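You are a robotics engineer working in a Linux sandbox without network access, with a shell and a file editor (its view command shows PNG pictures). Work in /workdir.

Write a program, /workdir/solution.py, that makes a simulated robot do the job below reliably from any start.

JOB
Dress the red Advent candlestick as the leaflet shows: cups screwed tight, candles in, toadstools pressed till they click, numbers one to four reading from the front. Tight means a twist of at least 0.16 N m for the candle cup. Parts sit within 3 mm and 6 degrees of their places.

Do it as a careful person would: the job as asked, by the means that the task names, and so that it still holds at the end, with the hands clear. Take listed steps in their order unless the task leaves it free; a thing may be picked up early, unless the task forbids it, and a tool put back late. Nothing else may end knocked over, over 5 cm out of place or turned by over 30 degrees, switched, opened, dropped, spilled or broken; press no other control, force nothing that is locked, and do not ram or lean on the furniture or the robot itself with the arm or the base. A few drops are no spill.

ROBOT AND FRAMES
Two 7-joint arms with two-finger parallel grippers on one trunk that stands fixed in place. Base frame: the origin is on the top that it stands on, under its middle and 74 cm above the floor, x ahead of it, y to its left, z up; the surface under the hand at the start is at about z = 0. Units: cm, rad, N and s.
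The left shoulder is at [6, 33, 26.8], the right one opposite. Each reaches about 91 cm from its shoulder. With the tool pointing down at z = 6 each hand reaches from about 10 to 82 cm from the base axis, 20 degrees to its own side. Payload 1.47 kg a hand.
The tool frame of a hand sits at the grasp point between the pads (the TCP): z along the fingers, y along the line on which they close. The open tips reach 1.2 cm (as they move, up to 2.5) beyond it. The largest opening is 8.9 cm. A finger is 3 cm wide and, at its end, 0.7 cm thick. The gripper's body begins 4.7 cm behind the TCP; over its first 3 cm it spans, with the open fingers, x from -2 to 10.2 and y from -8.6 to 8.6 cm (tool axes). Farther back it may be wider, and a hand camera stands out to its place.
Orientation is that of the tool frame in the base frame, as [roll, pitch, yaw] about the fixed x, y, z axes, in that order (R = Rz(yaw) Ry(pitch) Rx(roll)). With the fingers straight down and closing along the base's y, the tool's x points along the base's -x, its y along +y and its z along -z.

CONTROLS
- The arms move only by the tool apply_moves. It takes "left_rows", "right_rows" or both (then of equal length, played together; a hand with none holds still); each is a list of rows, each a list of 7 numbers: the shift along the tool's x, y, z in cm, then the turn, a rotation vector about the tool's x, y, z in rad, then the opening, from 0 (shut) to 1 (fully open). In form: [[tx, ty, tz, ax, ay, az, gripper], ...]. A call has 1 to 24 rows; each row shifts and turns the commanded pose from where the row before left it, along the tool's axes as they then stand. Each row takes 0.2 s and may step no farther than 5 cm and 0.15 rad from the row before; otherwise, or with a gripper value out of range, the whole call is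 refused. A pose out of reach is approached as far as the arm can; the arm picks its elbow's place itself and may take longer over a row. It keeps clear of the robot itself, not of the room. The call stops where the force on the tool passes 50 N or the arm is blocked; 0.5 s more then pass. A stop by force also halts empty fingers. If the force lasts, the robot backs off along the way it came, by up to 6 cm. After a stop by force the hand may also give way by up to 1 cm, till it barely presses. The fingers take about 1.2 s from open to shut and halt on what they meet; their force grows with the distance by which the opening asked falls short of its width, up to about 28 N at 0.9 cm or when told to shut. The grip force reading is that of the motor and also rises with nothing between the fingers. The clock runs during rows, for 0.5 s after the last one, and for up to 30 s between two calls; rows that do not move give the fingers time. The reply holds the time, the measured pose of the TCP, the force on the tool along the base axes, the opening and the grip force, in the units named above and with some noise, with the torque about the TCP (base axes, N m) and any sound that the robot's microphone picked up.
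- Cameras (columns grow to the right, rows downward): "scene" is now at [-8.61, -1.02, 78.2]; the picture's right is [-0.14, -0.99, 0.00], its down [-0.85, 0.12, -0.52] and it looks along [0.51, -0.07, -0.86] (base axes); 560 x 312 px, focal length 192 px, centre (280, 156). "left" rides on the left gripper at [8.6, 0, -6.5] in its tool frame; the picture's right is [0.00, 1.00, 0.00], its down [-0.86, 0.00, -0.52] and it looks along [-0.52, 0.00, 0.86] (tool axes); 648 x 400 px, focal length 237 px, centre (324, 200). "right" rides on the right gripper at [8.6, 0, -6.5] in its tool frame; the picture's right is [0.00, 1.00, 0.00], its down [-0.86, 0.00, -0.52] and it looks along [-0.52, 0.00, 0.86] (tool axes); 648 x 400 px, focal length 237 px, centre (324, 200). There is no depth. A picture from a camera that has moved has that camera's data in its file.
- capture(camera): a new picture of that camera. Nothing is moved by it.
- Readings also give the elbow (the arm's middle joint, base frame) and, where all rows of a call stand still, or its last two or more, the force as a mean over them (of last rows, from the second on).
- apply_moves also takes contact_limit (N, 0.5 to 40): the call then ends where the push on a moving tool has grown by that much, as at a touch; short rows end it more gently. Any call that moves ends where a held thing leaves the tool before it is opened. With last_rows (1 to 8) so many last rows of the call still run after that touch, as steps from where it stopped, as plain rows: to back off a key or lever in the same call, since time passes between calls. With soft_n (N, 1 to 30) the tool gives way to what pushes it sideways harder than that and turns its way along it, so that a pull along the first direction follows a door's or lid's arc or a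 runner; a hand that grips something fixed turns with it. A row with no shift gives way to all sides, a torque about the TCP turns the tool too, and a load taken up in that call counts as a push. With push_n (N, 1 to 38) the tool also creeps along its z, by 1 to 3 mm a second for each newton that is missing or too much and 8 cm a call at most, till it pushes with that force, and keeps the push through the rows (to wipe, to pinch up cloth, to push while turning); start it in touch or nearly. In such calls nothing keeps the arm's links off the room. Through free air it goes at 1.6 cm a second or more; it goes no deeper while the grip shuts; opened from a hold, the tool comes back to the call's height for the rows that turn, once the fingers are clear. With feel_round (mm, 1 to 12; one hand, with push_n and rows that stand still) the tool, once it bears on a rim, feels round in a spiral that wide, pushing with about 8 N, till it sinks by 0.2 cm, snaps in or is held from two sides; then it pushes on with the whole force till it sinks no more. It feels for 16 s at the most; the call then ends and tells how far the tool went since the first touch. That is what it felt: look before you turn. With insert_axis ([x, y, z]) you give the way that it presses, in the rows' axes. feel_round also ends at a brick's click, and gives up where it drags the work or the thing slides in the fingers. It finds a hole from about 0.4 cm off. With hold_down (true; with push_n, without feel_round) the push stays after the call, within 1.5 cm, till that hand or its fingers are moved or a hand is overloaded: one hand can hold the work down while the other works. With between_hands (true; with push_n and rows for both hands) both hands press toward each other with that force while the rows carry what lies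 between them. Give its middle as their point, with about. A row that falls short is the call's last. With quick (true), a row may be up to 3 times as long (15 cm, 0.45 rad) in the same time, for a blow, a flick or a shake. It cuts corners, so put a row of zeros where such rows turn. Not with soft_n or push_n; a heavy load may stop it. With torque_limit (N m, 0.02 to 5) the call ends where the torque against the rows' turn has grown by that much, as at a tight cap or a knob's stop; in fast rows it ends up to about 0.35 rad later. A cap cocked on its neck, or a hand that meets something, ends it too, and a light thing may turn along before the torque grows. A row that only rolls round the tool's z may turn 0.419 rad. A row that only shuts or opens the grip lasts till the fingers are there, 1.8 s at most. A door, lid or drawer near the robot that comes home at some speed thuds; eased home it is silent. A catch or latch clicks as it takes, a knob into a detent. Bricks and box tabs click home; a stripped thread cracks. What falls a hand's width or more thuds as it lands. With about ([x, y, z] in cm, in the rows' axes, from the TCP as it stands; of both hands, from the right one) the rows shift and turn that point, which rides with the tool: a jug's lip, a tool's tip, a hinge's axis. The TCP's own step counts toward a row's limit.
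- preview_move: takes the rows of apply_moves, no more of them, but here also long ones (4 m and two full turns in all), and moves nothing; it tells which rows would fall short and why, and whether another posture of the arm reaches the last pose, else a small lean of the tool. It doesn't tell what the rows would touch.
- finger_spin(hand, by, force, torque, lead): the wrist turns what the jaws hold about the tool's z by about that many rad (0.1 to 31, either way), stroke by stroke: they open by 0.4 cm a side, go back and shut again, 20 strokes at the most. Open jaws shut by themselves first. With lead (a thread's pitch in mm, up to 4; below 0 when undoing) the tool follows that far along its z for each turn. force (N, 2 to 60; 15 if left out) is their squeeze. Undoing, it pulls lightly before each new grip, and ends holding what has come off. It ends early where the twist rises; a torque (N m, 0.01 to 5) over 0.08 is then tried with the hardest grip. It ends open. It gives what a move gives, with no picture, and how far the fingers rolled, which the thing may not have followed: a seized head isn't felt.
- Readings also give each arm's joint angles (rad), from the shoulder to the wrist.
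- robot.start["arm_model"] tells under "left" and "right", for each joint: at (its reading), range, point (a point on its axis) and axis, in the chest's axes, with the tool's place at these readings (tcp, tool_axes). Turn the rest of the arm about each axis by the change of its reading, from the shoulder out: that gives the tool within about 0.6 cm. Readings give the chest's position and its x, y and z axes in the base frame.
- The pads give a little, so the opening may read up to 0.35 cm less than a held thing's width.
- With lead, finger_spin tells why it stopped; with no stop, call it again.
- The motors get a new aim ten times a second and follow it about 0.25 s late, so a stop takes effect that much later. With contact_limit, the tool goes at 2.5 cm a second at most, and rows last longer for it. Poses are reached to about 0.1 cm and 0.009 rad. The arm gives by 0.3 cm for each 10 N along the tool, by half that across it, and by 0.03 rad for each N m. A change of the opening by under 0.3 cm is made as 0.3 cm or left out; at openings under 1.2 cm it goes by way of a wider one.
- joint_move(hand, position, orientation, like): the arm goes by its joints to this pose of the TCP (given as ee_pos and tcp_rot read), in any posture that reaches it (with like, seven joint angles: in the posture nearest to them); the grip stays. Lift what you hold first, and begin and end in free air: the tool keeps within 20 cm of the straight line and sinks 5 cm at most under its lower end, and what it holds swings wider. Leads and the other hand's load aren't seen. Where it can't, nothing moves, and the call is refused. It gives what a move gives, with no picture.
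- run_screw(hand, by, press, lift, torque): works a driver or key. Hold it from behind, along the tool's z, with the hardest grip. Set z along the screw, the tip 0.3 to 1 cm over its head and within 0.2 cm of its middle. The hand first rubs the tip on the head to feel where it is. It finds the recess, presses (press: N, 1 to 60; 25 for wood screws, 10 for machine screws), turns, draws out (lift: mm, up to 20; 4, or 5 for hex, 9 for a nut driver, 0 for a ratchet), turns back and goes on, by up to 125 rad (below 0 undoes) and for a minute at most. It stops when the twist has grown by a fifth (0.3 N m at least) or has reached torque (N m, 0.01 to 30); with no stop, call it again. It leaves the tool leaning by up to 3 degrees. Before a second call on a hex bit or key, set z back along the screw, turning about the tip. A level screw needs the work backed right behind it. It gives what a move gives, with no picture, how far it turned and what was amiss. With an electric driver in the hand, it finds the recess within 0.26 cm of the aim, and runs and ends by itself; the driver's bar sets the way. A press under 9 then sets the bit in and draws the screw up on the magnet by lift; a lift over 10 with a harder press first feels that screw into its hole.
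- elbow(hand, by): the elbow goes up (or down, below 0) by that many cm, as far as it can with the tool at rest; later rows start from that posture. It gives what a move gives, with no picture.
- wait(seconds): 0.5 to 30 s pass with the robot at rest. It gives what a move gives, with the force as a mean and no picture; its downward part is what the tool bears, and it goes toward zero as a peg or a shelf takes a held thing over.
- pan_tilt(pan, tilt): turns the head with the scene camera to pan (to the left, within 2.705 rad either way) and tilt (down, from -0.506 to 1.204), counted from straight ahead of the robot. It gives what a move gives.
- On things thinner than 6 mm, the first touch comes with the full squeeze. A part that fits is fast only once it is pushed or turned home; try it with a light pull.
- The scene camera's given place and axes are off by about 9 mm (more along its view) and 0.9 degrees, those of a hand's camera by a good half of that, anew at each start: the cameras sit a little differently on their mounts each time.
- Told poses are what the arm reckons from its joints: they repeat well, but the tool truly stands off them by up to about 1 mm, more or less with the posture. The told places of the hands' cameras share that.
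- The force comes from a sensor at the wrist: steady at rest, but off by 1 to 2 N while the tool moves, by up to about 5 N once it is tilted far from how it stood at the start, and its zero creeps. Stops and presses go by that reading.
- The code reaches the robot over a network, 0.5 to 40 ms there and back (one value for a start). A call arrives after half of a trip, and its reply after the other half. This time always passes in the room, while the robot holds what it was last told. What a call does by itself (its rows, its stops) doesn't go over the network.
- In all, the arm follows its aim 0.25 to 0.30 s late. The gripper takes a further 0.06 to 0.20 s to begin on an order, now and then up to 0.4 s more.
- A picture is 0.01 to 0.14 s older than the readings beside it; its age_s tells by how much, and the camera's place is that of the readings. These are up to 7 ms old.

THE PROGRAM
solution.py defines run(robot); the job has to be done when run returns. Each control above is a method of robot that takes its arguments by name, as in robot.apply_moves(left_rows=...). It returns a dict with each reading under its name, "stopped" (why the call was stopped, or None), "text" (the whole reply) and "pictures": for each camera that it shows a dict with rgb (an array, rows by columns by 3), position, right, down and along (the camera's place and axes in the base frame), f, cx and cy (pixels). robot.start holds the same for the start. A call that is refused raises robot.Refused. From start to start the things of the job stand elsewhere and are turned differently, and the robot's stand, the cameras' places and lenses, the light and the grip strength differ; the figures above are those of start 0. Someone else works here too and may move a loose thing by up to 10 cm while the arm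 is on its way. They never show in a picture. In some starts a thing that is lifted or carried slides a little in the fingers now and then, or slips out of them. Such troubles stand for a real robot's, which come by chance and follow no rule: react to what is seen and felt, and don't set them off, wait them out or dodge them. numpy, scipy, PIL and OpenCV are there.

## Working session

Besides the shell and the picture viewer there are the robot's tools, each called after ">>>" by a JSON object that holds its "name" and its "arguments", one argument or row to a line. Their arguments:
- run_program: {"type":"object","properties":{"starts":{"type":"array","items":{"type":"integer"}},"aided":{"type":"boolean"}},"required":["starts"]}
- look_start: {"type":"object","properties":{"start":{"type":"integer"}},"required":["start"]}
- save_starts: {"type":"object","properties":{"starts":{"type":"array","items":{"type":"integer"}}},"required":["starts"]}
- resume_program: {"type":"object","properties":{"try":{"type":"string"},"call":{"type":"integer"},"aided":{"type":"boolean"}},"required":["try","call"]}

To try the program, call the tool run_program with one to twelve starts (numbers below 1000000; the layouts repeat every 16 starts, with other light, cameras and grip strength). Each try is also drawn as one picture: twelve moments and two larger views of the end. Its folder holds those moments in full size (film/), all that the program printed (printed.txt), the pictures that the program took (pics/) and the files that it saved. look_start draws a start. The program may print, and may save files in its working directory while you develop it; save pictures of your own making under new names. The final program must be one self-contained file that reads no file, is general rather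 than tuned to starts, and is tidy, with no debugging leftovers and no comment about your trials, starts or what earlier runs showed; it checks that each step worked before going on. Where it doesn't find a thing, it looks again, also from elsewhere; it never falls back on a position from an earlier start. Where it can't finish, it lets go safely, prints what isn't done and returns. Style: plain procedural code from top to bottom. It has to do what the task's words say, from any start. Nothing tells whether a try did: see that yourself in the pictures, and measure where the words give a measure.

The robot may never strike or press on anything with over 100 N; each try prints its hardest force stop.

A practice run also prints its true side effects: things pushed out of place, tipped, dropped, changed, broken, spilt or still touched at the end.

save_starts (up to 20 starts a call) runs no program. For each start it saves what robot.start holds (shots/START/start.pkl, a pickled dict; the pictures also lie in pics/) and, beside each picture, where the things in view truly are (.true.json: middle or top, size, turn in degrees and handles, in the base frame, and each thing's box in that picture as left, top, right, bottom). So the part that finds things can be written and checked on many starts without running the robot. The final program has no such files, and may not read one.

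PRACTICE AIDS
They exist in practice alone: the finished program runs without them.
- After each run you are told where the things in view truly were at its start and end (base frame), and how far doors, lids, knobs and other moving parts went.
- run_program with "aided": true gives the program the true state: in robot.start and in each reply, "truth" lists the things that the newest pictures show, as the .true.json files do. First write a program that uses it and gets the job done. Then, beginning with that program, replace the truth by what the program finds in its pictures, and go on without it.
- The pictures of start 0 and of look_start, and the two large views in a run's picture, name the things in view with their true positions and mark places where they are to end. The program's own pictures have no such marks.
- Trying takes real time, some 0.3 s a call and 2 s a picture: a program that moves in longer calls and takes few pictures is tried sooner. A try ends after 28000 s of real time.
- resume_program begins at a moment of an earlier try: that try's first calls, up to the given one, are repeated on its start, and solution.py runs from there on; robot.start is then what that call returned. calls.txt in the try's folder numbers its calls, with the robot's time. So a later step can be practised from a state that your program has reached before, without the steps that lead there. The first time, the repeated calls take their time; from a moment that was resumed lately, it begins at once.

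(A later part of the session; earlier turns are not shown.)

```bash
cd /workdir && cat src/3_see.py src/4_spot.py
```

```text
# ---------------------------------------------------------------- pictures

def view_of(picture, name):
    """A picture with its field of edges: their doubled direction, at a length that stays below 1."""
    rgb = picture["rgb"].astype(np.float32)
    told = np.eye(4)
    told[:3] = np.column_stack([picture[key] for key in ("right", "down", "along", "position")])
    light = np.log(cv2.GaussianBlur(rgb, (0, 0), 0.7) + 14)
    slope = (cv2.Sobel(light, -1, 1, 0) + 1j * cv2.Sobel(light, -1, 0, 1)) / 8
    doubled = (slope ** 2).sum(2)
    doubled /= abs(doubled) + 0.045 ** 2
    return {"camera": name, "told": told, "f": picture["f"], "centre": np.array([picture["cx"], picture["cy"]]) - 0.5,
            "rgb": rgb, "field": np.dstack([doubled.real, doubled.imag]).astype(np.float32),
            "open": np.ones(rgb.shape[:2], np.float32), "blurred": {}}


def without(view, clouds):
    """The view with the patches left out that these clouds of points cover."""
    free = np.ones_like(view["open"])
    for points in clouds:
        cv2.fillConvexPoly(free, cv2.convexHull(np.int32(project(view, points).clip(-3000, 3000))), 0)
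    free = cv2.erode(free, np.ones((5, 5)))
    return {**view, "open": view["open"] * free, "field": view["field"] * free[..., None], "blurred": {}}


def camera(view):
    return view["told"] @ state["mount"][view["camera"]]


def project(view, points):
    local = carry(inverse(camera(view)), points)
    return view["f"] * local[..., :2] / np.maximum(local[..., 2:], 0.5) + view["centre"]


def sample(image, pixels):
    if not pixels.size:
        return np.zeros(pixels.shape[:2] + image.shape[2:], image.dtype)
    return cv2.remap(image, pixels.astype(np.float32), None, cv2.INTER_LINEAR)


# ---------------------------------------------------------------- matching outlines

def over(name, half, points):
    return (abs(carry(inverse(state[name]), points)[..., :2]) < half).all(-1)


def ground(points):
    """The height of the table, the board or the trough under these points."""
    moss = points[..., 2] - carry(inverse(state["trough"]), points)[..., 2]
    return np.where(over("trough", TROUGH_HALF, points), moss, BOARD_TOP * over("board", BOARD_HALF, points))


def hidden_below(kind, pose):
    """The height up to which a standing part is hidden by its holder or by the trough."""
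    if kind not in PARTS or not upright(pose):
        return -np.inf
    return max(BOARD_TOP + PARTS[kind]["holder"], ground(pose[:3, 3])) - 0.05


def outline(kind, pose, view):
    """The points of a thing that show as edges, and the direction across the edge at each."""
    shape, eye = SHAPES[kind], carry(inverse(pose), camera(view)[:3, 3])
    points = shape["edges"]
    across = unit(np.cross(eye - points, shape["tangents"]))
    if "skin" in shape:
        grazing = abs((unit(eye - shape["skin"]) * shape["normals"]).sum(1)) < 0.066
        points, across = np.r_[points, shape["skin"][grazing]], np.r_[across, shape["normals"][grazing]]
    shown = carry(pose, points)[:, 2] > hidden_below(kind, pose)
    if "section" in shape:
        x, y, z = (points[:, None] + unit(eye - points)[:, None] * np.geomspace(0.12, 6, 30)[:, None]).T
        x, y = (np.hypot(x, y), 0) if "skin" in shape else (x, y)
        solid = sample(shape["section"], on_stencil(np.dstack([x, z]))) & (abs(y) < shape.get("half", 1) - 0.02)
        shown &= ~solid.any(0)
    return carry(pose, points[shown]), across[shown] @ pose[:3, :3].T


def agreement(kind, pose, views, shifts, blur, least_seen=None):
    """For each shift of the pose, the share of the outline that lies along edges in the pictures."""
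    total, seen = np.zeros(len(shifts)), np.zeros(len(shifts))
    for view in views:
        points, across = outline(kind, shifted(pose, shifts.mean(0)), view)
        if not len(points):
            continue
        if blur not in view["blurred"]:
            view["blurred"][blur] = np.dstack([cv2.GaussianBlur(view["field"], (0, 0), blur), view["open"]])
        pick = slice(None, None, 1 + int(len(points) * blur / 120))
        found = sample(view["blurred"][blur], project(view, points[pick] + (shifts - shifts.mean(0))[:, None]))
        x, y = unit(across[pick] @ camera(view)[:3, :2]).T
        total += (found[..., 0] * (x * x - y * y) + found[..., 1] * 2 * x * y).mean(1)
        seen += found[..., 2].mean(1)
    return total / np.maximum(seen, (least_seen or (0.35 if kind == "trough" else 0.55)) * len(views))


def match(kind, pose, views, least_seen=None):
    return agreement(kind, pose, views, np.zeros((1, 3)), 0.5, least_seen)[0]


def best_shift(kind, poses, views, shifts, blur=1.5):
    scores = np.array([agreement(kind, pose, views, shifts, blur) for pose in poses])
    which, where = np.unravel_index(scores.argmax(), scores.shape)
    return shifted(poses[which], shifts[where])


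def gaps(kind, pose, view, reach):
    """Outline points that have an edge within reach pixels: place, pixels per cm of shift, and gap in pixels."""
    points, across = outline(kind, pose, view)
    eye = camera(view)
    flat = across @ eye[:3, :2]
    steps = np.arange(-reach - 1.5, reach + 1.51, 0.25)
    pixels = project(view, points)[:, None] + steps[:, None] * unit(flat)[:, None]
    colours = sample(view["rgb"], pixels)
    change = gaussian_filter1d(colours, 2.5, axis=1, order=1) * 4 / (colours.mean((1, 2), keepdims=True) + 12)
    change = change[..., 1] - change[..., 0] if kind == "trough" else np.linalg.norm(change, axis=2)
    before, here, after = change[:, 5:-7], change[:, 6:-6], change[:, 7:-5]
    peaks = np.where((here >= before) & (here > after), here, 0) / (1 + (steps[6:-6] / reach) ** 2)
    rows, best = np.arange(len(points)), peaks.argmax(1)
    a, b, c = before[rows, best], here[rows, best], after[rows, best]
    gap = steps[6:-6][best] + 0.125 * (a - c) / np.minimum(a - 2 * b + c, -1e-6)
    good = (peaks[rows, best] > 0.035) & (sample(view["open"], pixels).min(1) > 0.99)
    scale = view["f"] / np.maximum((points - eye[:3, 3]) @ eye[:3, 2], 0.5) / np.linalg.norm(flat, axis=1)
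    return points[good], (across * scale[:, None])[good], gap[good]


def slopes(points, across, pivot):
    """How the gaps change with a shift and a turn about the pivot, in the pivot's axes."""
    return np.column_stack([across @ pivot[:3, :3], np.cross(points - pivot[:3, 3], across) @ pivot[:3, :3]])


def solve(slope, gap, reach, drift, spread):
    """A robust least squares step; drift is the way gone so far and spread what is likely of it."""
    step, firmness = np.zeros(len(spread)), 1 / np.maximum(spread, 1e-5) ** 2
    for _ in range(4):
        weighted = slope.T / (1 + ((gap - slope @ step) / max(0.45, reach / 4)) ** 2)
        step = np.linalg.solve(weighted @ slope + np.diag(firmness), weighted @ gap - firmness * drift)
    return step


def refine(kind, pose, views, spread, reaches=(3, 2, 1.5, 1.5), pivot=None):
    """Fits the pose to the pictures; spread tells how far it may shift along and turn about the pivot's axes."""
    drift = np.zeros(6)
    pivot = frame(middle(kind, pose)) if pivot is None else pivot
    for reach in reaches:
        points, across, gap = (np.concatenate(a) for a in zip(*[gaps(kind, pose, v, reach) for v in views]))
        step = solve(slopes(points, across, pivot), gap, reach, drift, np.array(spread))
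        pose, drift = pivot @ frame(step[:3], step[3:]) @ inverse(pivot) @ pose, drift + step
    return pose


# ---------------------------------------------------------------- finding the trough and the board

def trough_in(view):
    poses = [frame([34, 0, BOARD_TOP + TROUGH_HEIGHT], a * UP) for a in np.radians(np.arange(0, 360, 3))]
    return best_shift("trough", poses, [view], grid(24, 0.8))


def board_in(view, trough):
    poses = [frame([*trough[:2, 3], BOARD_TOP], a * UP) for a in np.radians(np.arange(-10, 10.1, 1))]
    return best_shift("board", poses, [view], grid(28, 0.7))


def trough_near(rough, view, reach, degrees, depths=(0,)):
    """The trough's pose in one picture: within reach of the rough one, turned by one of the degrees."""
    poses = [shifted(rough, depth * camera(view)[:3, 2]) @ frame(turn=angle * UP)
             for angle in np.radians(degrees) for depth in depths]
    pose = best_shift("trough", poses, [view], grid(reach, 0.3), 2.5)
    return refine("trough", pose, [view], [2, 2, 2, 0.1, 0.1, 0.1], (8, 6, 4, 3, 2, 1.5))


def height_over_board(trough):
    """How far the trough's bottom, where it is over the board, would hang above it."""
    bottom = carry(inverse(state["board"]) @ trough, lattice(np.linspace(-17, 17, 35), range(-5, 6), [-TROUGH_HEIGHT]))
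    over = (abs(bottom[:, :2]) < BOARD_HALF).all(1)
    return bottom[over, 2].min() if over.any() else bottom[:, 2].min() + BOARD_TOP


def calibrate(hand, views, rough):
    """Finds the trough, and how the hand's camera sits on its mount, in pictures taken from several sides."""
    either_way = [a + half for a in range(-4, 5, 2) for half in (0, 180)]
    fits = [(trough_near(rough, view, 4.5, either_way, np.arange(-3, 3.1)), view) for view in views]
    pose = max(fits, key=lambda fit: match("trough", fit[0], [fit[1]]))[0]
    marks = []
    for fit, view in fits:
        if match("trough", fit, [view]) > 0.6 and fit[:3, 0] @ pose[:3, 0] > 0:
            points, across, gap = gaps("trough", fit, view, 2)
            ray = unit(points + across * (gap / (across ** 2).sum(1))[:, None] - camera(view)[:3, 3])
            plane = unit(across - ray * (across * ray).sum(1, keepdims=True))
            marks.append((view, carry(inverse(fit), points), plane @ camera(view)[:3, :3]))
    if len(marks) < 3:
        return None
    drift, spread = np.zeros(12), np.array([5, 5, 0.002, 0.1, 0.1, 0.5, 1, 1, 1, 0.02, 0.02, 0.02])
    for reach in (30, 8, 2, 2, 2, 2):
        pose = raised(pose, -height_over_board(pose))
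        rows, gap = [], []
        for view, local, plane in marks:
            eye, points = camera(view), carry(pose, local)
            across = plane @ eye[:3, :3].T * view["f"] / np.linalg.norm(points - eye[:3, 3], axis=1, keepdims=True)
            rows.append(np.column_stack([slopes(points, across, pose), -slopes(points, across, eye)]))
            gap.append(((eye[:3, 3] - points) * across).sum(1))
        step = solve(np.concatenate(rows), np.concatenate(gap), reach, drift, spread)
        pose, drift = pose @ frame(step[:3], step[3:6]), drift + step
        state["mount"][hand] = state["mount"][hand] @ frame(step[6:9], step[9:])
    return pose


# ---------------------------------------------------------------- finding the parts

def attitudes(kind, lying):
    """Poses in which a thing can rest on level ground, with its middle over the origin."""
    headings = np.arange(0, 360 if lying else 180 if kind == "block" else 1, 15)
    for tilt in PARTS[kind]["tilts"] if lying else [(0, 0)]:
        for heading in headings:
            pose = frame(turn=np.radians(heading) * UP) @ frame(turn=np.radians([*tilt, 0]))
            foot = PARTS[kind]["foot"] if kind in PARTS and not lying else 0
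            yield shifted(pose, [*-middle(kind, pose)[:2], foot - bulk(kind, pose)[:, 2].min()])


def fitted(kind, pose, views, reach=0.8):
    """A thing near this pose, fitted to the pictures."""
    turn = 0.3 if "half" in SHAPES[kind] else 0
    spread = [0.5, 0.5, 0.1, 0.01, 0.01, turn] if upright(pose) else [0.5, 0.5, 0.2, 0.2, 0.2, 0.3]
    pose = refine(kind, best_shift(kind, [pose], views, grid(reach, 0.2), 1.0), views, spread)
    return {"kind": kind, "pose": pose, "match": match(kind, pose, views), "views": views}


def colours_at(points, views):
    """The logarithms of the colours that the views show at these points."""
    found = [(view, project(view, points)[None]) for view in views]
    return np.log(6 + np.concatenate([sample(view["rgb"], at)[sample(view["open"], at) > 0.99] for view, at in found]))


def right_colour(part):
    if part["kind"] not in COLOURS:
        return True
    core = lattice([-0.6, 0, 0.6], [-0.6, 0, 0.6], PARTS[part["kind"]]["waist"] + np.array([0, 0.4, 0.8]))
    board = carry(state["board"], lattice(range(-15, 16, 2), range(-41, 42, 2), [0]))
    inside, grey = colours_at(carry(part["pose"], core), part["views"]), colours_at(board, part["views"])
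    if not len(inside) or not len(grey):
        return False
    low, high, share = COLOURS[part["kind"]]
    tints = np.median(np.diff(grey), axis=0) - np.diff(inside)
    return ((tints > low) & (tints < high)).all(1).mean() > share


def clash(one, other):
    """Whether two things would take the same room."""
    a, b = (carry(part["pose"], np.outer(np.linspace(0.15, 0.85, 8), UP) * SHAPES[part["kind"]]["edges"][:, 2].max())
            for part in (one, other))
    return np.linalg.norm(a[:, None] - b, axis=2).min() < 1.1


def likely_spots(kind, views, centre):
    """Places on the ground round the centre that have edges near them in the pictures, or red for a toadstool."""
    spots = centre + grid(22, 0.4)
    spots = spots[carry(inverse(state["board"]), spots)[:, 0] < BOARD_HALF[0] - 1.5]
    spots[:, 2] = ground(spots)
    signs = []
    for view in views:
        if kind == "toadstool":
            red = np.float32(view["rgb"][..., 0] > 1.3 * view["rgb"][..., 1:].sum(2) + 10)
            busy = cv2.blur(red, (41, 41)) > 0.03
        else:
            busy = cv2.blur(np.linalg.norm(view["field"], axis=2), (21, 21)) > 0.2
        signs.append(sample(np.float32(busy), project(view, spots + 2 * UP)[None])[0])
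    return spots[np.mean(signs, axis=0) > 0.45]


def sightings(kind, lying, views, centre):
    """The likeliest poses of a kind of thing round the centre."""
    poses, spots, found = list(attitudes(kind, lying)), likely_spots(kind, views, centre), []
    tiles = np.unique(spots[:, :2] // (9 if len(poses) > 1 else 4), axis=0, return_inverse=True)[1].ravel()
    scores = np.zeros((len(poses), len(spots)))
    for tile in np.unique(tiles):
        scores[:, tiles == tile] = [agreement(kind, pose, views, spots[tiles == tile], 1.5) for pose in poses]
    while len(found) < 10 and scores.max(initial=0) > 0.1:
        which, where = np.unravel_index(scores.argmax(), scores.shape)
        found.append(fitted(kind, shifted(poses[which], spots[where]), views))
        similar = [np.linalg.norm(turn_of(inverse(poses[which]) @ pose)) < 1 for pose in poses]
        scores[np.ix_(similar, np.linalg.norm(spots - spots[where], axis=1) < 2)] = 0
    return found


def best_of(kinds, lying, surveys):
    found = [thing for kind in set(kinds) for survey in surveys for thing in sightings(kind, lying, **survey)]
    return sorted(found, key=lambda thing: -thing["match"])


def find_holders(surveys):
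    """Finds the blocks that the signs stand in and the empty rings of the toadstools."""
    for kind, count, least in (("block", 4, 0.4), ("ring", 3, 0.55)):
        for thing in best_of([kind], False, surveys):
            place = thing["pose"][:3, 3]
            free = over("board", BOARD_HALF, place) and not over("trough", TROUGH_HALF + 1, place)
            if count and free and thing["match"] > least and not any(clash(thing, other) for other in state["holders"]):
                state["holders"].append(thing)
                count -= 1


def missing():
    """The kinds of the parts that are neither in place nor known to lie about."""
    kinds = [job[0] for job in JOBS if job not in state["placed"]]
    for part in state["loose"]:
        kinds.remove(part["kind"])
    return kinds


def admit(parts, least):
    """Takes sightings for true that match well enough; better than that where a close look has refuted one before."""
    for part in parts:
        doubt = 0.06 * sum(other["kind"] == part["kind"] and clash(part, other) for other in state["refuted"])
        if part["match"] > least + doubt and part["kind"] in missing() and right_colour(part):
            if not any(clash(part, other) for other in state["loose"] + placed_parts()):
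                state["loose"].append(part)


def empty_blocks():
    return [block for block in state["holders"]
            if block["kind"] == "block" and not any(clash(block, part) for part in state["loose"])]


def signs_in_blocks(surveys):
    """The missing signs, shared out among the blocks so that they match best in all."""
    blocks, numbers, table = empty_blocks(), [number for number in NUMBERS if number in missing()], []
    for block in blocks:
        views = min(surveys, key=lambda survey: np.linalg.norm(survey["centre"] - block["pose"][:3, 3]))["views"]
        poses = [block["pose"] @ frame(PARTS[NUMBERS[0]]["foot"] * UP, half * UP) for half in (0, np.pi)]
        table.append([max((fitted(number, pose, views, 0) for pose in poses), key=lambda sign: sign["match"])
                      for number in numbers])
    scores = np.reshape([[sign["match"] for sign in row] for row in table], (len(blocks), len(numbers)))
    return [table[row][column] for row, column in zip(*linear_sum_assignment(-scores))]


def find_parts(surveys, lenience=0.0):
    """Adds the missing parts that the surveys show to the loose ones. Any long edge is half a lying candle."""
    admit(signs_in_blocks(surveys), 0.27 - lenience)
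    admit(best_of(set(missing()) - set(NUMBERS), False, surveys), 0.5 - lenience)
    admit(best_of(set(missing()) - {"candle"}, True, surveys), 0.34 - lenience)
    admit(best_of(set(missing()) & {"candle"}, True, surveys), 0.56 - 2 * lenience)
```

```bash
cd /workdir && cat src/5_move.py src/6_look.py
```

```text
# ---------------------------------------------------------------- moving the arms

def order(name, **arguments):
    reply = getattr(state["robot"], name)(**arguments)
    if "left_ee_pos" in reply:
        state["reading"] = reply
    if any(sound in reply["text"].partition("heard")[2] for sound in ("snap", "click")):
        state["clicked"] = True
    return reply


def reading(hand, name):
    return state["reading"][hand + "_" + name]


def tool(hand):
    pose = frame(reading(hand, "ee_pos"))
    pose[:3, :3] = Rotation.from_euler("xyz", reading(hand, "tcp_rot")).as_matrix()
    return pose


def azimuth(hand, pose):
    """Direction from the shoulder to the wrist."""
    return bearing(carry(pose, [0, 0, -20]) - [6, 33 * SIDE[hand], 0])


def wrist_angle(hand, pose):
    """About where the last joint stands with the tool in this pose and the elbow up."""
    return (SIDE[hand] * (tool_angles(pose)[0] - azimuth(hand, pose))) % (2 * np.pi) - np.pi


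def unwound(hand, pose, joint):
    """The tool's angles, with the heading counted through as the last joint sees it."""
    angles = tool_angles(pose)
    expected = azimuth(hand, pose) + SIDE[hand] * (np.pi + joint)
    angles[0] += 2 * np.pi * np.round((expected - angles[0]) / (2 * np.pi))
    return angles


def rows_through(start, poses, opening):
    rows = []
    for pose in poses:
        step = inverse(start) @ pose
        rows.append([*step[:3, 3].tolist(), *turn_of(step).tolist(), float(opening / FULL_OPENING)])
        start = pose
    return rows


def line(start, end, step=3.0):
    turn = turn_of(inverse(start) @ end)
    way = end[:3, 3] - start[:3, 3]
    count = int(max(1, np.ceil(np.linalg.norm(way) / step), np.ceil(np.linalg.norm(turn) / 0.12)))
    return [shifted(start, way * k / count) @ frame(turn=turn * k / count) for k in range(1, count + 1)]


def sweep(hand, start, end):
    """Poses from start to end that turn the way the wrist can go."""
    first = unwound(hand, start, reading(hand, "joint angles")[6])
    turn = unwound(hand, end, wrist_angle(hand, end)) - first
    way = end[:3, 3] - start[:3, 3]
    count = int(max(1, np.ceil(np.linalg.norm(way) / 4.4), np.ceil(np.linalg.norm(turn) / 0.125)))
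    return [tool_pose(start[:3, 3] + way * k / count, *(first + turn * k / count)) for k in range(1, count + 1)]


def follow(hand, poses, opening=None, **options):
    """Leads the tool through the poses. Returns the reply of the last call made."""
    if opening is not None:
        state["opening"][hand] = opening
    while poses:
        part = (line(state["aim"][hand], poses[0], 4.9)[:-1] + poses)
        part, poses = part[:24], part[24:]
        rows = rows_through(state["aim"][hand], part, state["opening"][hand])
        reply = order("apply_moves", **{hand + "_rows": rows}, **options)
        if reply["stopped"] or "push_n" in options or not arrived(hand, part[-1]):
            state["aim"][hand] = tool(hand)
        else:
            off = inverse(part[-1]) @ tool(hand)
            state["aim"][hand] = part[-1] @ frame(0.4 * off[:3, 3], 0.4 * turn_of(off))
        if reply["stopped"]:
            break
    return reply


def move(hand, pose, step=3.0, **options):
    return follow(hand, line(state["aim"][hand], pose, step), **options)


def rise(hand, by):
    return move(hand, raised(state["aim"][hand], by), 1.5)


def hold_still(hand, **options):
    return follow(hand, [state["aim"][hand]] * 3, **options)


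def set_fingers(hand, opening):
    state["opening"][hand] = opening
    return order("apply_moves", **{hand + "_rows": [[0, 0, 0, 0, 0, 0, float(opening / FULL_OPENING)]]})


def arrived(hand, pose):
    miss = inverse(pose) @ tool(hand)
    return np.linalg.norm(miss[:3, 3]) < 0.4 and np.linalg.norm(turn_of(miss)) < 0.04


def settle_at(hand, pose):
    """Corrects the tool's place until it stands over the pose to about half a millimetre."""
    for _ in range(4):
        reply = follow(hand, line(state["aim"][hand], pose) + [pose])
        if reply["stopped"] or np.linalg.norm((tool(hand) - pose)[:2, 3]) < 0.05 and arrived(hand, pose):
            break
    return arrived(hand, pose)


def holding(hand):
    return state["load"] is not None and reading(hand, "opening") > 0.5 * state["load"]["width"]


# ---------------------------------------------------------------- keeping clear

def socket_pose(socket, height, angle=0.0):
    return state["trough"] @ frame([*socket, height], angle * UP)


def placed_parts():
    return [{"kind": kind, "pose": socket_pose(socket, PARTS[kind]["home"])} for kind, socket in state["placed"]]


def obstacles(but=None):
    """Points on everything that stands on the board."""
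    things = [{"kind": "trough", "pose": state["trough"]}, *state["holders"], *state["loose"], *placed_parts()]
    return np.concatenate([bulk(thing["kind"], thing["pose"]) for thing in things if thing is not but])


def clearance(pose, boxes, points):
    """How far boxes in the tool frame stay from the points and from the leaflet behind the board."""
    local = carry(inverse(pose), points)
    local = local[((local > boxes[:, 0].min(0) - 3) & (local < boxes[:, 1].max(0) + 3)).all(1), None]
    x, _, z = carry(inverse(state["board"]) @ pose, box_corners(boxes).reshape(-1, 3)).T
    behind = (BOARD_HALF[0] + 3 + 0.25 * z - x)[z < 30]
    return min(np.maximum(boxes[:, 0] - local, local - boxes[:, 1]).max(2).min(initial=3), behind.min(initial=3))


def lowest(pose, boxes):
    return carry(pose, box_corners(boxes))[..., 2].min()


def loaded_hand(hand, opening=None):
    """The hand's boxes, with one more round what it holds and the way that this may slide."""
    boxes = hand_boxes(max(reading(hand, "opening"), opening or 0))
    if not holding(hand):
        return boxes
    points = bulk(state["load"]["kind"], state["load"]["pose"])
    points = np.r_[points, points - 1.8 * state["load"]["pose"][:3, 2]]
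    return np.r_[boxes, [[points.min(0), points.max(0)]]]


def route(hand, goal, opening=None):
    """Up, across and down to the goal, as low as lets the hand and its load pass over everything."""
    start, boxes, points = state["aim"][hand], loaded_hand(hand, opening), obstacles()
    for height in np.arange(min(start[2, 3], goal[2, 3], 40), 42, 1.5):
        over_start, over_goal = (raised(p, max(0, height - p[2, 3])) for p in (start, goal))
        across = sweep(hand, over_start, over_goal)
        if all(lowest(p, boxes) > BOARD_TOP + 1.5 and clearance(p, boxes, points) > 1.4 for p in [over_start] + across):
            break
    up = line(start, over_start) + [over_start] if height > start[2, 3] + 0.01 else []
    down = [over_goal] + line(over_goal, goal) if height > goal[2, 3] + 0.01 else []
    return up + across + down


def reachable(hand, poses):
    poses = poses[::-1][::len(poses) // 24 + 1][::-1]
    rows = rows_through(state["aim"][hand], poses, state["opening"][hand])
    return "fall short" not in order("preview_move", **{hand + "_rows": rows})["text"]


def swing_to(hand, pose):
    """Goes to the pose by the joints, ending with the elbow outward. Tells whether there is a way."""
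    try:
        order("joint_move", hand=hand, position=pose[:3, 3].tolist(), like=ELBOW_OUT,
              orientation=Rotation.from_matrix(pose[:3, :3]).as_euler("xyz").tolist())
    except state["robot"].Refused:
        return False
    state["aim"][hand] = tool(hand)
    return True


def park(hand):
    """Takes the hand out to its side with the elbow outward, a posture that leaves room and reaches close in too.
    A wrist that has flipped over may get back only by way of a leaning tool."""
    heading = 0.85 * np.pi * SIDE[hand]
    rest, *leaning = (tool_pose([27, 50 * SIDE[hand], 55], heading, lean) @ frame(24 * UP) for lean in (0, 0.4, 0.8))
    if not reachable(hand, route(hand, rest)):
        x, _, z = state["aim"][hand][:3, 3]
        follow(hand, route(hand, shifted(state["aim"][hand], [max(0, 30 - x), 0, max(0, 30 - z)])))
    follow(hand, route(hand, rest))
    if not swing_to(hand, rest) and any(swing_to(hand, pose) for pose in leaning):
        swing_to(hand, rest)
    if arrived(hand, rest):
        state["parked"].add(hand)


def go(hand, goals, above=0.0, opening=None):
    """Goes to stand above the first of the goals that is in reach. Returns that goal, or None."""
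    for other in set(SIDE) - state["parked"]:
        if other != hand or reading(hand, "joint angles")[5] < 0 and not holding(hand):
            park(other)
    for last_try in (False, True):
        for goal in goals[:10]:
            poses = route(hand, raised(goal, above), opening)
            if reachable(hand, poses + [goal]):
                state["parked"].discard(hand)
                if follow(hand, poses, opening)["stopped"]:
                    return None
                if arrived(hand, poses[-1]):
                    return goal
        if last_try or not goals or hand in state["parked"]:
            return None
        park(hand)


def ease(hand, pose, opening, points):
    """How good a place this is for the hand: much room, the wrist well within its range. Below NO_ROOM it is none."""
    boxes = hand_boxes(opening)
    room = min(clearance(pose, boxes, points), lowest(pose, boxes[:4]) - BOARD_TOP - 0.5, 1.2)
    wrist = abs(wrist_angle(hand, pose))
    return room - 3 * (room < 0.12) - 4 * (room < 0) - 20 * (room < -0.3) - 0.1 * wrist - 3 * max(0, wrist - 2.3)


# ---------------------------------------------------------------- looking

def look(name):
    order("wait", seconds=0.5)
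    view = view_of(order("capture", camera=name)["pictures"][name], name)
    if name not in SIDE:
        return view
    return without(view, carry(tool(name), box_corners(hand_boxes(reading(name, "opening"))[4:])))


def look_from(hand, target, heading, distance, lean=0.0, opening=FULL_OPENING):
    """A picture of the target with the camera looking along about this heading; None if the arm can't get there."""
    boxes, points, goals = hand_boxes(opening), obstacles(), []
    for turn in (0, 0.3, -0.3, 0.6, -0.6):
        for away in (distance, distance + 4, distance + 8):
            pose = tool_pose(target, heading + turn, lean) @ frame(away * np.array([0.517, 0, -0.856]) - [8.6, 0, -6.5])
            if abs(wrist_angle(hand, pose)) < 2.6 and clearance(pose, boxes, points) > 1.8:
                goals.append(pose)
                break
    return None if go(hand, goals, opening=opening) is None else look(hand)


def look_around(hand, targets, distance, leans):
    """Pictures of the targets in turn, from sides that go once round the wrist's range."""
    stops = list(zip(targets, leans, np.radians(np.linspace(65, 295, len(targets)))))
    if reading(hand, "joint angles")[6] > 0:
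        stops.reverse()
    views = [look_from(hand, target, azimuth(hand, frame(target)) + SIDE[hand] * angle, distance, lean)
             for target, lean, angle in stops]
    return [view for view in views if view is not None]


def look_from_above(pan):
    """Finds the trough and the board roughly, from the head, with the hands out of the way."""
    for hand in set(SIDE) - state["parked"]:
        park(hand)
    order("pan_tilt", pan=pan, tilt=1.1)
    view = look("scene")
    state["trough"] = trough_in(view)
    state["board"] = board_in(view, state["trough"])


def find_trough(hand):
    """Measures the trough's pose, and the hand's camera with it. The board's place is corrected alike."""
    for distance, pan in ((24, 0.3), (28, -0.3), (32, 0.0)):
        targets = carry(state["trough"], [[-6, 0, 0], [6, 0, 0], [-6, 0, 0], [6, 0, 0]])
        views = look_around(hand, targets, distance, (-0.3, 0.0, -0.3, -0.1))
        trough = calibrate(hand, views, state["trough"]) if views else None
        if trough is not None:
            state.update(trough=trough, board=shifted(state["board"], (trough - state["trough"])[:3, 3] * [1, 1, 0]))
            return
        look_from_above(pan)
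    raise RuntimeError(f"the {hand} camera does not make out the trough")


def trough_round(view, socket, reach, degrees):
    """The trough's pose, with the socket within reach of where it was and turned about it by one of the degrees."""
    poses = [socket_pose(socket, 0, angle) @ frame(-np.append(socket, 0)) for angle in np.radians(degrees)]
    pose = best_shift("trough", poses, [view], grid(reach, 0.3), 2.5)
    for spread, reaches in (([0.5, 0.5, 0.3, 0.03, 0.03, 0.03], (6, 4, 3, 2)),
                            ([0.1, 0.1, 0.1, 0.01, 0.01, 0.01], (1.5, 1.5))):
        pose = refine("trough", pose, [view], spread, reaches, pose @ frame([*socket, 0]))
    return pose


def track_trough(view, socket, *hiding):
    """Brings the trough's pose up to date, as it may shift, turn or rock. Tells whether the picture shows it."""
    view = without(view, [bulk(part["kind"], part["pose"]) for part in [*placed_parts(), *hiding]])
    poses = [trough_round(view, socket, 0, [0]), trough_round(view, socket, 0.9, range(-4, 5, 2))]
    scores = [match("trough", pose, [view], 0.12) for pose in poses]
    if max(scores) < 0.7:
        poses.append(trough_round(view, socket, 11, range(-30, 31, 3)))
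        scores.append(match("trough", poses[-1], [view], 0.25))
    if max(scores) > 0.55:
        state["trough"] = poses[np.argmax(scores)]
    return max(scores) > 0.55


def survey(hand, place):
    centre = np.append(place[:2], ground(place))
    return {"views": look_around(hand, [centre + 2 * UP] * 4, 27, [-0.15] * 4), "centre": centre}


def hands_for(place):
    """Both hands, the nearer one first."""
    return ("left", "right") if place[1] > state["board"][1, 3] else ("right", "left")


def level_cameras():
    """Takes out the height error that a sagging trough leaves in the cameras: the cups stand on the board."""
    cups = [part["pose"] for part in state["loose"] if part["kind"] == "cup" and upright(part["pose"])]
    error = np.median([cup[2, 3] - BOARD_TOP for cup in cups] or [0])
    for hand in SIDE:
        state["mount"][hand][:3, 3] += error * np.array([0, -0.52, 0.86])
    for thing in state["loose"] + state["holders"]:
        thing["pose"] = raised(thing["pose"], -error)
    state["trough"] = raised(state["trough"], -error)


def take_stock():
    """Finds the trough, the board and all the parts on it."""
    look_from_above(0.0)
    surveys = []
    for hand in SIDE:
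        find_trough(hand)
        surveys.append(survey(hand, carry(state["board"], [-1, 29 * SIDE[hand], 0])))
    surveys = [each for each in surveys if each["views"]]
    find_holders(surveys)
    find_parts(surveys)
    level_cameras()
    state["holders"] += [{"kind": HOLDERS[part["kind"]], "pose": frame([*part["pose"][:2, 3], BOARD_TOP])}
                         for part in state["loose"] if part["kind"] in HOLDERS and upright(part["pose"])]


def search(kind, near):
    """Looks for the missing parts: round this place first, then all over the board and the table before it."""
    places = [near] + [carry(state["board"], [x, y, 0]) for x in (0, -15) for y in (0, 29, -29)]
    for lenience in (0.0, 0.08):
        for place in places:
            for hand in hands_for(place):
                if kind not in missing():
                    return
                seen = survey(hand, place)
                if len(seen["views"]) > 1:
                    find_parts([seen], lenience)
                    break
```

```bash
cd /workdir && cat src/7_work.py
```

```text
# ---------------------------------------------------------------- choosing a grasp

def upright_grasps(kind, pose):
    spec = PARTS[kind]
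    place = carry(pose, (spec["tips"] + fingertip(spec["width"])) * UP)
    headings = bearing(pose[:3, 0]) + np.radians(np.arange(0, 360, 180 if kind in NUMBERS else 15))
    return [{"pose": tool_pose(place, heading), "width": spec["width"], "direct": True} for heading in headings]


def leaning_grasps(kind, pose):
    """Take a lying part with the fingers leaning toward its lower end, so that it can be stood up.
    A sign is taken by the ends of its bar, or by its faces if it lies on its edge."""
    height, girth, leans = PARTS[kind]["waist"], PARTS[kind]["girth"], (45, 55, 35)
    if kind in NUMBERS and abs(pose[2, 1]) < 0.5:
        height, girth = 4.4, PARTS[kind]["width"]
    elif kind in NUMBERS:
        leans = (60, 55, 65)
    waist = carry(pose, height * UP)
    corner = np.append(waist[:2], max(waist[2] - 1.1, ground(waist) + 0.15))
    poses = [tool_pose(corner, bearing(pose[:3, 2]), -lean) for lean in np.radians(leans)]
    return [{"pose": each @ frame([1.5, 0, -fingertip(girth)]), "width": girth, "direct": True} for each in poses]


def pinch(kind, pose, share, turn):
    """Takes a lying part from straight above at a share of its length, only to lay it somewhere else."""
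    place = carry(pose, share * PARTS[kind]["length"] * UP)
    grasp = tool_pose(np.append(place[:2], max(place[2] - 0.7, ground(place) + 0.15)), bearing(pose[:3, 2]) + turn)
    x, y, _ = carry(inverse(grasp) @ pose, surface(kind)).T
    near, far = y[abs(x) < 1.5].min(), y[abs(x) < 1.5].max()
    grasp = grasp @ frame([0, (near + far) / 2, -fingertip(min(far - near, 8))])
    return {"pose": grasp, "width": far - near, "direct": False}


def grasps(kind, pose):
    if upright(pose):
        return upright_grasps(kind, pose)
    pinches = [(share, turn) for share in (0.29, 0.5, 0.7) for turn in (0, np.pi)]
    pinches += [(0.5, turn) for turn in (np.pi / 2, -np.pi / 2) if PARTS[kind]["length"] < 7]
    return leaning_grasps(kind, pose) + [pinch(kind, pose, share, turn) for share, turn in pinches]


def fallen_sign(load):
    return load["kind"] in NUMBERS and not upright(load["origin"])


def placings(hand, socket, load, points):
    """The poses of the tool that set its load in the socket, each after its ease, the easiest first.
    The grip on a fallen sign leaves no room for that, so it goes into an empty block instead."""
    if fallen_sign(load):
        places = [block["pose"] @ frame(BLOCK_HEIGHT * UP, half * UP) for block in empty_blocks() for half in (0, np.pi)]
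    else:
        angles = np.radians(np.arange(0, 1 if load["kind"] in NUMBERS else 360, 15))
        places = [socket_pose(socket, PARTS[load["kind"]]["rest"], angle) for angle in angles]
    poses = [place @ inverse(load["pose"]) for place in places]
    return sorted(((ease(hand, pose, load["width"] + 1.2, points), pose) for pose in poses), key=lambda pair: -pair[0])


def ranked_grasps(hand, part, socket):
    """The grasps that leave room for the hand both here and at the socket, the best first."""
    points, found = obstacles(part), grasps(part["kind"], part["pose"])
    for index, grasp in enumerate(found):
        score = ease(hand, grasp["pose"], grasp["width"] + 1.2, points)
        if not grasp["direct"]:
            score -= 3
        elif part["kind"] in NUMBERS or not upright(part["pose"]):
            held = inverse(grasp["pose"]) @ part["pose"]
            load = dict(kind=part["kind"], pose=held, width=grasp["width"], origin=part["pose"])
            there = max((each for each, _ in placings(hand, socket, load, points)), default=2 * NO_ROOM)
            score = min(score, there) + 0.1 * score
        failures = sum(abs(grasp["pose"] - pose).max() < 0.4 for pose in state["failed_grasps"])
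        grasp.update(index=index, score=score - 4 * failures)
    return sorted((grasp for grasp in found if grasp["score"] > NO_ROOM), key=lambda grasp: -grasp["score"])


def easiest_part(kind, socket):
    def merit(part):
        found = ranked_grasps(hands_for(part["pose"][:3, 3])[0], part, socket)
        away = np.linalg.norm((part["pose"] - state["trough"])[:3, 3])
        return (found[0]["score"] if found else NO_ROOM) + 3 * upright(part["pose"]) - 0.05 * away

    parts = [part for part in state["loose"] if part["kind"] == kind]
    if not parts:
        raise RuntimeError(f"no {kind} is to be found")
    return max(parts, key=merit)


# ---------------------------------------------------------------- picking up and putting down

def approach(part, socket):
    """Brings a hand over the part. Returns the hand and its grasp, or two None."""
    for hand in sorted(hands_for(part["pose"][:3, 3]), key=lambda hand: state["out_of_reach"].count((hand, socket))):
        found = ranked_grasps(hand, part, socket)
        opening = min(FULL_OPENING, 3 + max((grasp["width"] for grasp in found), default=0))
        goal = go(hand, [grasp["pose"] for grasp in found], 5, opening)
        if goal is not None:
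            return hand, next(grasp for grasp in found if grasp["pose"] is goal)
    return None, None


def pick(hand, part, grasp):
    """Takes the part and lifts it, if it still is where it was seen."""
    kind, width = part["kind"], grasp["width"]
    view = look(hand)
    now = fitted(kind, part["pose"], [view], 0.2)
    if now["match"] < 0.25 or np.linalg.norm(middle(kind, now["pose"]) - middle(kind, part["pose"])) > 0.5:
        state["refuted"].append(part)
        return False
    pose = fitted(kind, part["pose"], part["views"] + [view], 0)["pose"]
    goal = grasps(kind, pose)[grasp["index"]]["pose"]
    set_fingers(hand, width + (2 if ease(hand, goal, width + 2, obstacles()) > 0 else 1.2))
    settle_at(hand, raised(goal, 5))
    if not move(hand, goal, 0.3, contact_limit=4)["stopped"] and settle_at(hand, goal):
        held = inverse(tool(hand)) @ pose
        set_fingers(hand, 0)
        hold_still(hand)
        if abs(reading(hand, "opening") - width + 0.1) < (0.5 if grasp["direct"] else 0.4 * width):
            held[1, 3] *= not grasp["direct"]
            state["load"] = dict(hand=hand, kind=kind, pose=held, width=reading(hand, "opening"), origin=pose)
            move(hand, raised(state["aim"][hand], 3), 0.5)
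            if holding(hand):
                return True
    state["failed_grasps"].append(goal)
    let_go(hand, width + 1.2)
    park(hand)
    return False


def let_go(hand, opening):
    set_fingers(hand, min(opening, FULL_OPENING))
    state["load"] = None
    move(hand, raised(state["aim"][hand], 5), 0.7)


def put_down(hand, poses):
    """Sets the load down in the first of these poses that is in reach, or else right under the hand."""
    load = state["load"]
    if holding(hand):
        go(hand, [pose @ inverse(load["pose"]) for pose in poses], 3)
    if holding(hand):
        lowest_end = bulk(load["kind"], tool(hand) @ load["pose"])[:, 2].min()
        move(hand, raised(state["aim"][hand], -lowest_end), 0.2, contact_limit=3)
    let_go(hand, load["width"] + 1.2)


def free_places(hand):
    """Poses on the board in which the load would lie in the open and could be stood up from, the best first."""
    load, points = state["load"], obstacles()
    spots = carry(state["board"], lattice(np.arange(-10, 8.1, 2), np.arange(-10, 36.1, 2) * SIDE[hand], [0]))
    room = np.linalg.norm(spots[:, None, :2] - points[:, :2], axis=2).min(1)
    origin, places = load["origin"], []
    centre = np.append(middle(load["kind"], origin)[:2], bulk(load["kind"], origin)[:, 2].min())
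    for spot in spots[np.argsort(-room)[:24:3]]:
        for turn in np.radians(np.arange(0, 360, 30)):
            pose = frame(spot, turn * UP) @ frame(-centre) @ origin
            grasp = leaning_grasps(load["kind"], pose)[0]
            score = ease(hand, grasp["pose"], grasp["width"] + 3, points)
            score += ease(hand, pose @ inverse(load["pose"]), load["width"] + 1.2, points)
            apart = np.linalg.norm(bulk(load["kind"], pose)[::4, None, :2] - points[::3, :2], axis=2).min()
            places.append((score + min(apart, 4), pose))
    return [pose for _, pose in sorted(places, key=lambda place: -place[0])]


# ---------------------------------------------------------------- setting a part in its socket

def track_load(hand, view):
    """Sees how far a cup or a toadstool has slid between the fingers."""
    load, here = state["load"], tool(hand)
    pose = best_shift(load["kind"], [here @ load["pose"]], [view], np.outer(np.arange(-2.2, 0.31, 0.1), UP))
    spread = [0.01, 0.03, 0.3, 0.003, 0.005, 0] if load["pose"][2, 2] < -0.98 else [0.1, 0.03, 0.1, 0.01, 0.005, 0.01]
    pose = refine(load["kind"], pose, [view], spread, (4, 3, 2, 1.5), here)
    if match(load["kind"], pose, [view]) > 0.3:
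        load["pose"] = inverse(here) @ pose


def depth_of_load(hand, seat):
    """How far below the mouth of the socket at this seat the load's lower end has come."""
    return PARTS[state["load"]["kind"]]["mouth"] - (inverse(seat) @ tool(hand) @ state["load"]["pose"])[2, 3]


def lower(hand, seat, start, step):
    """Lowers the load over the seat, from start above the mouth, until it bears. Returns its depth."""
    load, spec = state["load"], PARTS[state["load"]["kind"]]
    angle = 0 if load["kind"] in NUMBERS else bearing((inverse(seat) @ tool(hand) @ load["pose"])[:3, 0])
    top, bottom = (seat @ frame(height * UP, angle * UP) @ inverse(load["pose"])
                   for height in (spec["mouth"] + start, spec["rest"] - 0.5))
    settle_at(hand, top)
    if holding(hand):
        move(hand, bottom, step, contact_limit=3)
    return depth_of_load(hand, seat)


def feel_for(hand, seat, start):
    """Touches down beside the socket to gauge the load's length, then round the socket until the load sinks in."""
    load = state["load"]
    load["pose"] = load["pose"] @ frame(lower(hand, seat @ frame([0, -0.85, 0]), start, 0.1) * UP)
    heading = tool_angles(inverse(seat) @ tool(hand))[0]
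    offsets = sorted(lattice(range(-3, 4), range(-2, 3), [0]), key=lambda offset: np.hypot(offset[0], 2.1 * offset[1]))
    for offset in carry(frame(turn=heading * UP), 0.12 * np.array(offsets[:21])):
        if not holding(hand):
            break
        rise(hand, 0.4)
        if lower(hand, seat @ frame(offset), 0.4, 0.1) > 0.08:
            onward = shifted(state["aim"][hand], -2.6 * seat[:3, 2])
            move(hand, onward, 0.12, contact_limit=9 if load["kind"] == "toadstool" else 4)
            if depth_of_load(hand, seat) > 0.35:
                return True
    return False


def set_in(hand, seat, start):
    """Lowers the load straight into its socket, or else feels for that. Tells whether it went in."""
    if state["load"]["kind"] != "toadstool":
        if lower(hand, seat, start, 0.17) > 0.5:
            return holding(hand)
        rise(hand, start)
    return holding(hand) and feel_for(hand, seat, start) and holding(hand)


def press(hand, depth):
    """Pushes square to the trough until it clicks or the hand has gone this deep: harder and harder, at last with a
    wiggle. The arm gives aslant under the load, so it is steered back to its line and away from any side force."""
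    start, up, unloaded = tool(hand), state["trough"][:3, 2], np.array(reading(hand, "contact_force"))
    aim, aside, wiggle = state["aim"][hand], np.zeros(2), [*circle(0, 0, 0.45, 10)] * 2 + [np.zeros(2)] * 5
    for _ in range(50):
        force, sunk = reading(hand, "contact_force") - unloaded, (start - tool(hand))[:3, 3] @ up
        if state["clicked"] or sunk > depth or not wiggle:
            break
        spare = HARDEST_PRESS - np.linalg.norm(force)
        if spare < 5:
            aside = wiggle.pop()
        miss = inverse(tool(hand)) @ shifted(start, state["trough"][:3, :3] @ [*aside, -sunk])
        step = 0.012 * (force - up * (force @ up)) - up * min(0.015 * spare, 0.12)
        onward = shifted(aim @ frame(0.5 * miss[:3, 3], 0.5 * turn_of(miss)), step)
        reply = order("apply_moves", **{hand + "_rows": rows_through(aim, [onward], state["opening"][hand])})
        aim = tool(hand) if reply["stopped"] else onward
    state["aim"][hand] = aim
    move(hand, tool(hand), 0.4)


def insert(hand, socket):
    """Carries the load to the socket and sets it in. Tells whether it went in; the fingers stay shut."""
    load = state["load"]
    kind, spec = load["kind"], PARTS[load["kind"]]
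    state["clicked"] = False
    for attempt in range(3):
        goals = [pose for score, pose in placings(hand, socket, load, obstacles()) if score > NO_ROOM]
        above = spec["mouth"] - spec["rest"] + (2 if kind == "toadstool" else 2.6) + attempt
        if go(hand, goals[3 * attempt:] + goals[:3 * attempt], above) is None:
            state["out_of_reach"] += [(hand, socket)] * holding(hand)
            return False
        view = look(hand)
        if holding(hand) and track_trough(view, socket, {"kind": kind, "pose": tool(hand) @ load["pose"]}):
            seat, in_sight = socket_pose(socket, 0), kind in ("cup", "toadstool")
            if in_sight:
                track_load(hand, view)
            if set_in(hand, seat, 0.9 if in_sight else 2.2):
                if kind == "toadstool":
                    press(hand, 1.6 - depth_of_load(hand, seat))
                return holding(hand)
        if not holding(hand):
            break
        rise(hand, 3)
    return False


def stand_in_block(hand, socket):
    """Sets a fallen sign upright in an empty block. Tells whether it went in; the fingers stay shut."""
    load = state["load"]
    goal = go(hand, [pose for score, pose in placings(hand, socket, load, obstacles()) if score > NO_ROOM], 3)
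    if goal is None:
        state["out_of_reach"] += [(hand, socket)] * holding(hand)
    return goal is not None and set_in(hand, goal @ load["pose"], 1.5)


def stands_in(kind, socket, views):
    heights = np.outer(np.arange(-0.3, 0.91, 0.15), UP)
    pose = best_shift(kind, [socket_pose(socket, PARTS[kind]["rest"])], views, heights, 1.0)
    return fitted(kind, pose, views, 0)["match"] > 0.3


def sits(hand, kind, socket):
    """Whether the part is seen to stand in its socket, from where the hand is or else from all round."""
    view, pose = look(hand), socket_pose(socket, PARTS[kind]["rest"])
    track_trough(view, socket, {"kind": kind, "pose": pose})
    if stands_in(kind, socket, [view]) or state["clicked"]:
        return True
    state["placed"].append((kind, socket))
    views = survey(hand, pose[:3, 3])["views"]
    state["placed"].pop()
    return stands_in(kind, socket, views + [view])


# ---------------------------------------------------------------- making a part fast

def stand_over(hand, socket, height, opening, turns):
    """Goes to stand square over a socket, with room to turn by these angles. Returns the pose 3 cm lower."""
    points = obstacles()
    poses = [socket_pose(socket, height, angle) @ FINGERS_DOWN for angle in np.radians(np.arange(0, 360, 15))]
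    poses.sort(key=lambda pose: -min(ease(hand, pose @ frame(turn=turn * UP), opening, points) for turn in turns))
    goal = go(hand, poses, 3, opening)
    if goal is None:
        raise RuntimeError("a socket is out of reach")
    settle_at(hand, goal @ frame(-3 * UP))
    return goal


def spin(hand, by, torque):
    """Turns the cup on by this angle at most. Tells whether the twist has risen to the torque."""
    reply = order("finger_spin", hand=hand, by=by, force=20, torque=torque, lead=1.0)
    state["aim"][hand] = tool(hand)
    return "rose to the torque" in reply["text"]


def screw_tight(hand, socket):
    """Runs the cup down to its seat, then tightens it by a short turn, which can't swing the light trough far."""
    spec = PARTS["cup"]
    height = spec["rest"] + spec["tips"] + fingertip(spec["width"])
    goal = stand_over(hand, socket, height, spec["width"] + 1.6, np.linspace(0, 2.4, 9))
    if move(hand, goal, 0.3, contact_limit=4)["stopped"]:
        rise(hand, 4)
        return False
    settle_at(hand, goal)
    set_fingers(hand, 0)
    hold_still(hand, push_n=3)
    tight = any(spin(hand, 31, SEATED) for _ in range(3)) and spin(hand, 0.7, TIGHT)
    let_go(hand, spec["width"] + 2)
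    return tight


def press_home(hand, socket):
    """Unless the toadstool has clicked already, presses on its cap with the shut fingers."""
    if not state["clicked"]:
        spec = PARTS["toadstool"]
        goal = stand_over(hand, socket, spec["home"] + spec["length"] + fingertip(0) + 1, 0, [0])
        move(hand, goal @ frame(1.2 * UP), 0.17, contact_limit=3)
        press(hand, 1.35)
        rise(hand, 4)
    return state["clicked"]


# ---------------------------------------------------------------- the job

def footing():
    """How far within the board's near edge the weight of the dressed trough will bear."""
    return BOARD_HALF[0] + carry(inverse(state["board"]) @ state["trough"], [0, 1, 0])[0]


def steady_trough():
    """Pushes a trough that would tip over the board's edge a little further on, by the middle of its long side."""
    slant, wanted = state["board"][:3, 0] @ state["trough"][:3, 1], min(2.5, footing() + 3.5)
    others = [point for thing in state["holders"] + state["loose"] for point in bulk(thing["kind"], thing["pose"])]
    for hand in hands_for(state["trough"][:3, 3]):
        way, inward = wanted - footing(), np.sign(slant) * state["trough"][:3, 1]
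        in_the_way = over("trough", TROUGH_HALF + 0.5, np.reshape(others, (-1, 3)) - way * inward).any()
        if way < 2 or abs(slant) < 0.7 or in_the_way:
            return
        beside = socket_pose((0, -7.3 * np.sign(slant)), fingertip(5) - 1.8)
        goal = go(hand, [beside @ frame(turn=angle * UP) @ FINGERS_DOWN for angle in np.radians([90, -90])], 4, 5)
        if goal is None:
            continue
        if not move(hand, goal, 0.3, contact_limit=3)["stopped"]:
            move(hand, shifted(goal, (way + 0.8) * inward), 0.2, contact_limit=20)
            move(hand, goal, 0.5)
        rise(hand, 12)
        if not track_trough(look(hand), (0, 0)):
            return


def bring(part, socket):
    """One try to set a part in the socket. Returns the hand if it sits there, and where to look for the part if not."""
    hand, grasp = approach(part, socket)
    state["loose"] = [other for other in state["loose"] if other is not part]
    if hand is None or not pick(hand, part, grasp):
        return None, middle(part["kind"], part["pose"])
    load = state["load"]
    if not grasp["direct"]:
        put_down(hand, free_places(hand))
    elif (stand_in_block if fallen_sign(load) else insert)(hand, socket):
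        let_go(hand, load["width"] + 1.2)
        if not fallen_sign(load) and sits(hand, part["kind"], socket):
            return hand, None
    else:
        put_down(hand, [load["origin"]])
    return None, tool(hand)[:3, 3]


def fit_part(kind, socket):
    near = carry(state["board"], [0, 29 if kind in ("cup", "candle") else -29, 0])
    for _ in range(12):
        search(kind, near)
        hand, near = bring(easiest_part(kind, socket), socket)
        if hand is not None:
            fasten = {"cup": screw_tight, "toadstool": press_home}.get(kind)
            if fasten is not None and not any(fasten(hand, socket) for _ in range(4)):
                break
            state["placed"].append((kind, socket))
            return
    raise RuntimeError(f"the {kind} does not go home")


def inspect():
    """Looks the trough over from all round. A sign or a candle that is not seen in it no longer counts as placed."""
    targets = carry(state["trough"], [[-6, 0, 4], [6, 0, 4], [-6, 0, 4], [6, 0, 4]])
    views = look_around(hands_for(state["trough"][:3, 3])[0], targets, 29, [-0.1] * 4)
    for kind, socket in JOBS:
        if views and kind in (*NUMBERS, "candle"):
            pose = socket_pose(socket, PARTS[kind]["home"])
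            if all(fitted(kind, pose, [view], 0.4)["match"] < 0.2 for view in views):
                state["placed"].remove((kind, socket))


def run(robot):
    not_yet_seen = frame([100, 0, 0])
    state.update(robot=robot, reading=robot.start, mount={name: np.eye(4) for name in (*SIDE, "scene")}, parked=set(),
                 load=None, loose=[], refuted=[], holders=[], placed=[], out_of_reach=[], failed_grasps=[],
                 clicked=False, board=not_yet_seen, trough=not_yet_seen)
    state.update(aim={hand: tool(hand) for hand in SIDE}, opening={hand: FULL_OPENING for hand in SIDE})
    try:
        for hand in SIDE:
            park(hand)
        take_stock()
        steady_trough()
        for _ in range(2):
            for kind, socket in JOBS:
                if (kind, socket) not in state["placed"]:
                    fit_part(kind, socket)
            inspect()
            if len(state["placed"]) == len(JOBS):
                break
    except (RuntimeError, robot.Refused) as trouble:
        print("Stopped:", trouble)
    if state["load"] is not None:
        put_down(state["load"]["hand"], [state["load"]["origin"]])
    for hand in set(SIDE) - state["parked"]:
        park(hand)
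    undone = [kind for kind, socket in JOBS if (kind, socket) not in state["placed"]]
    print("Not done: " + ", ".join(undone) if undone else "The candlestick is dressed.")
```

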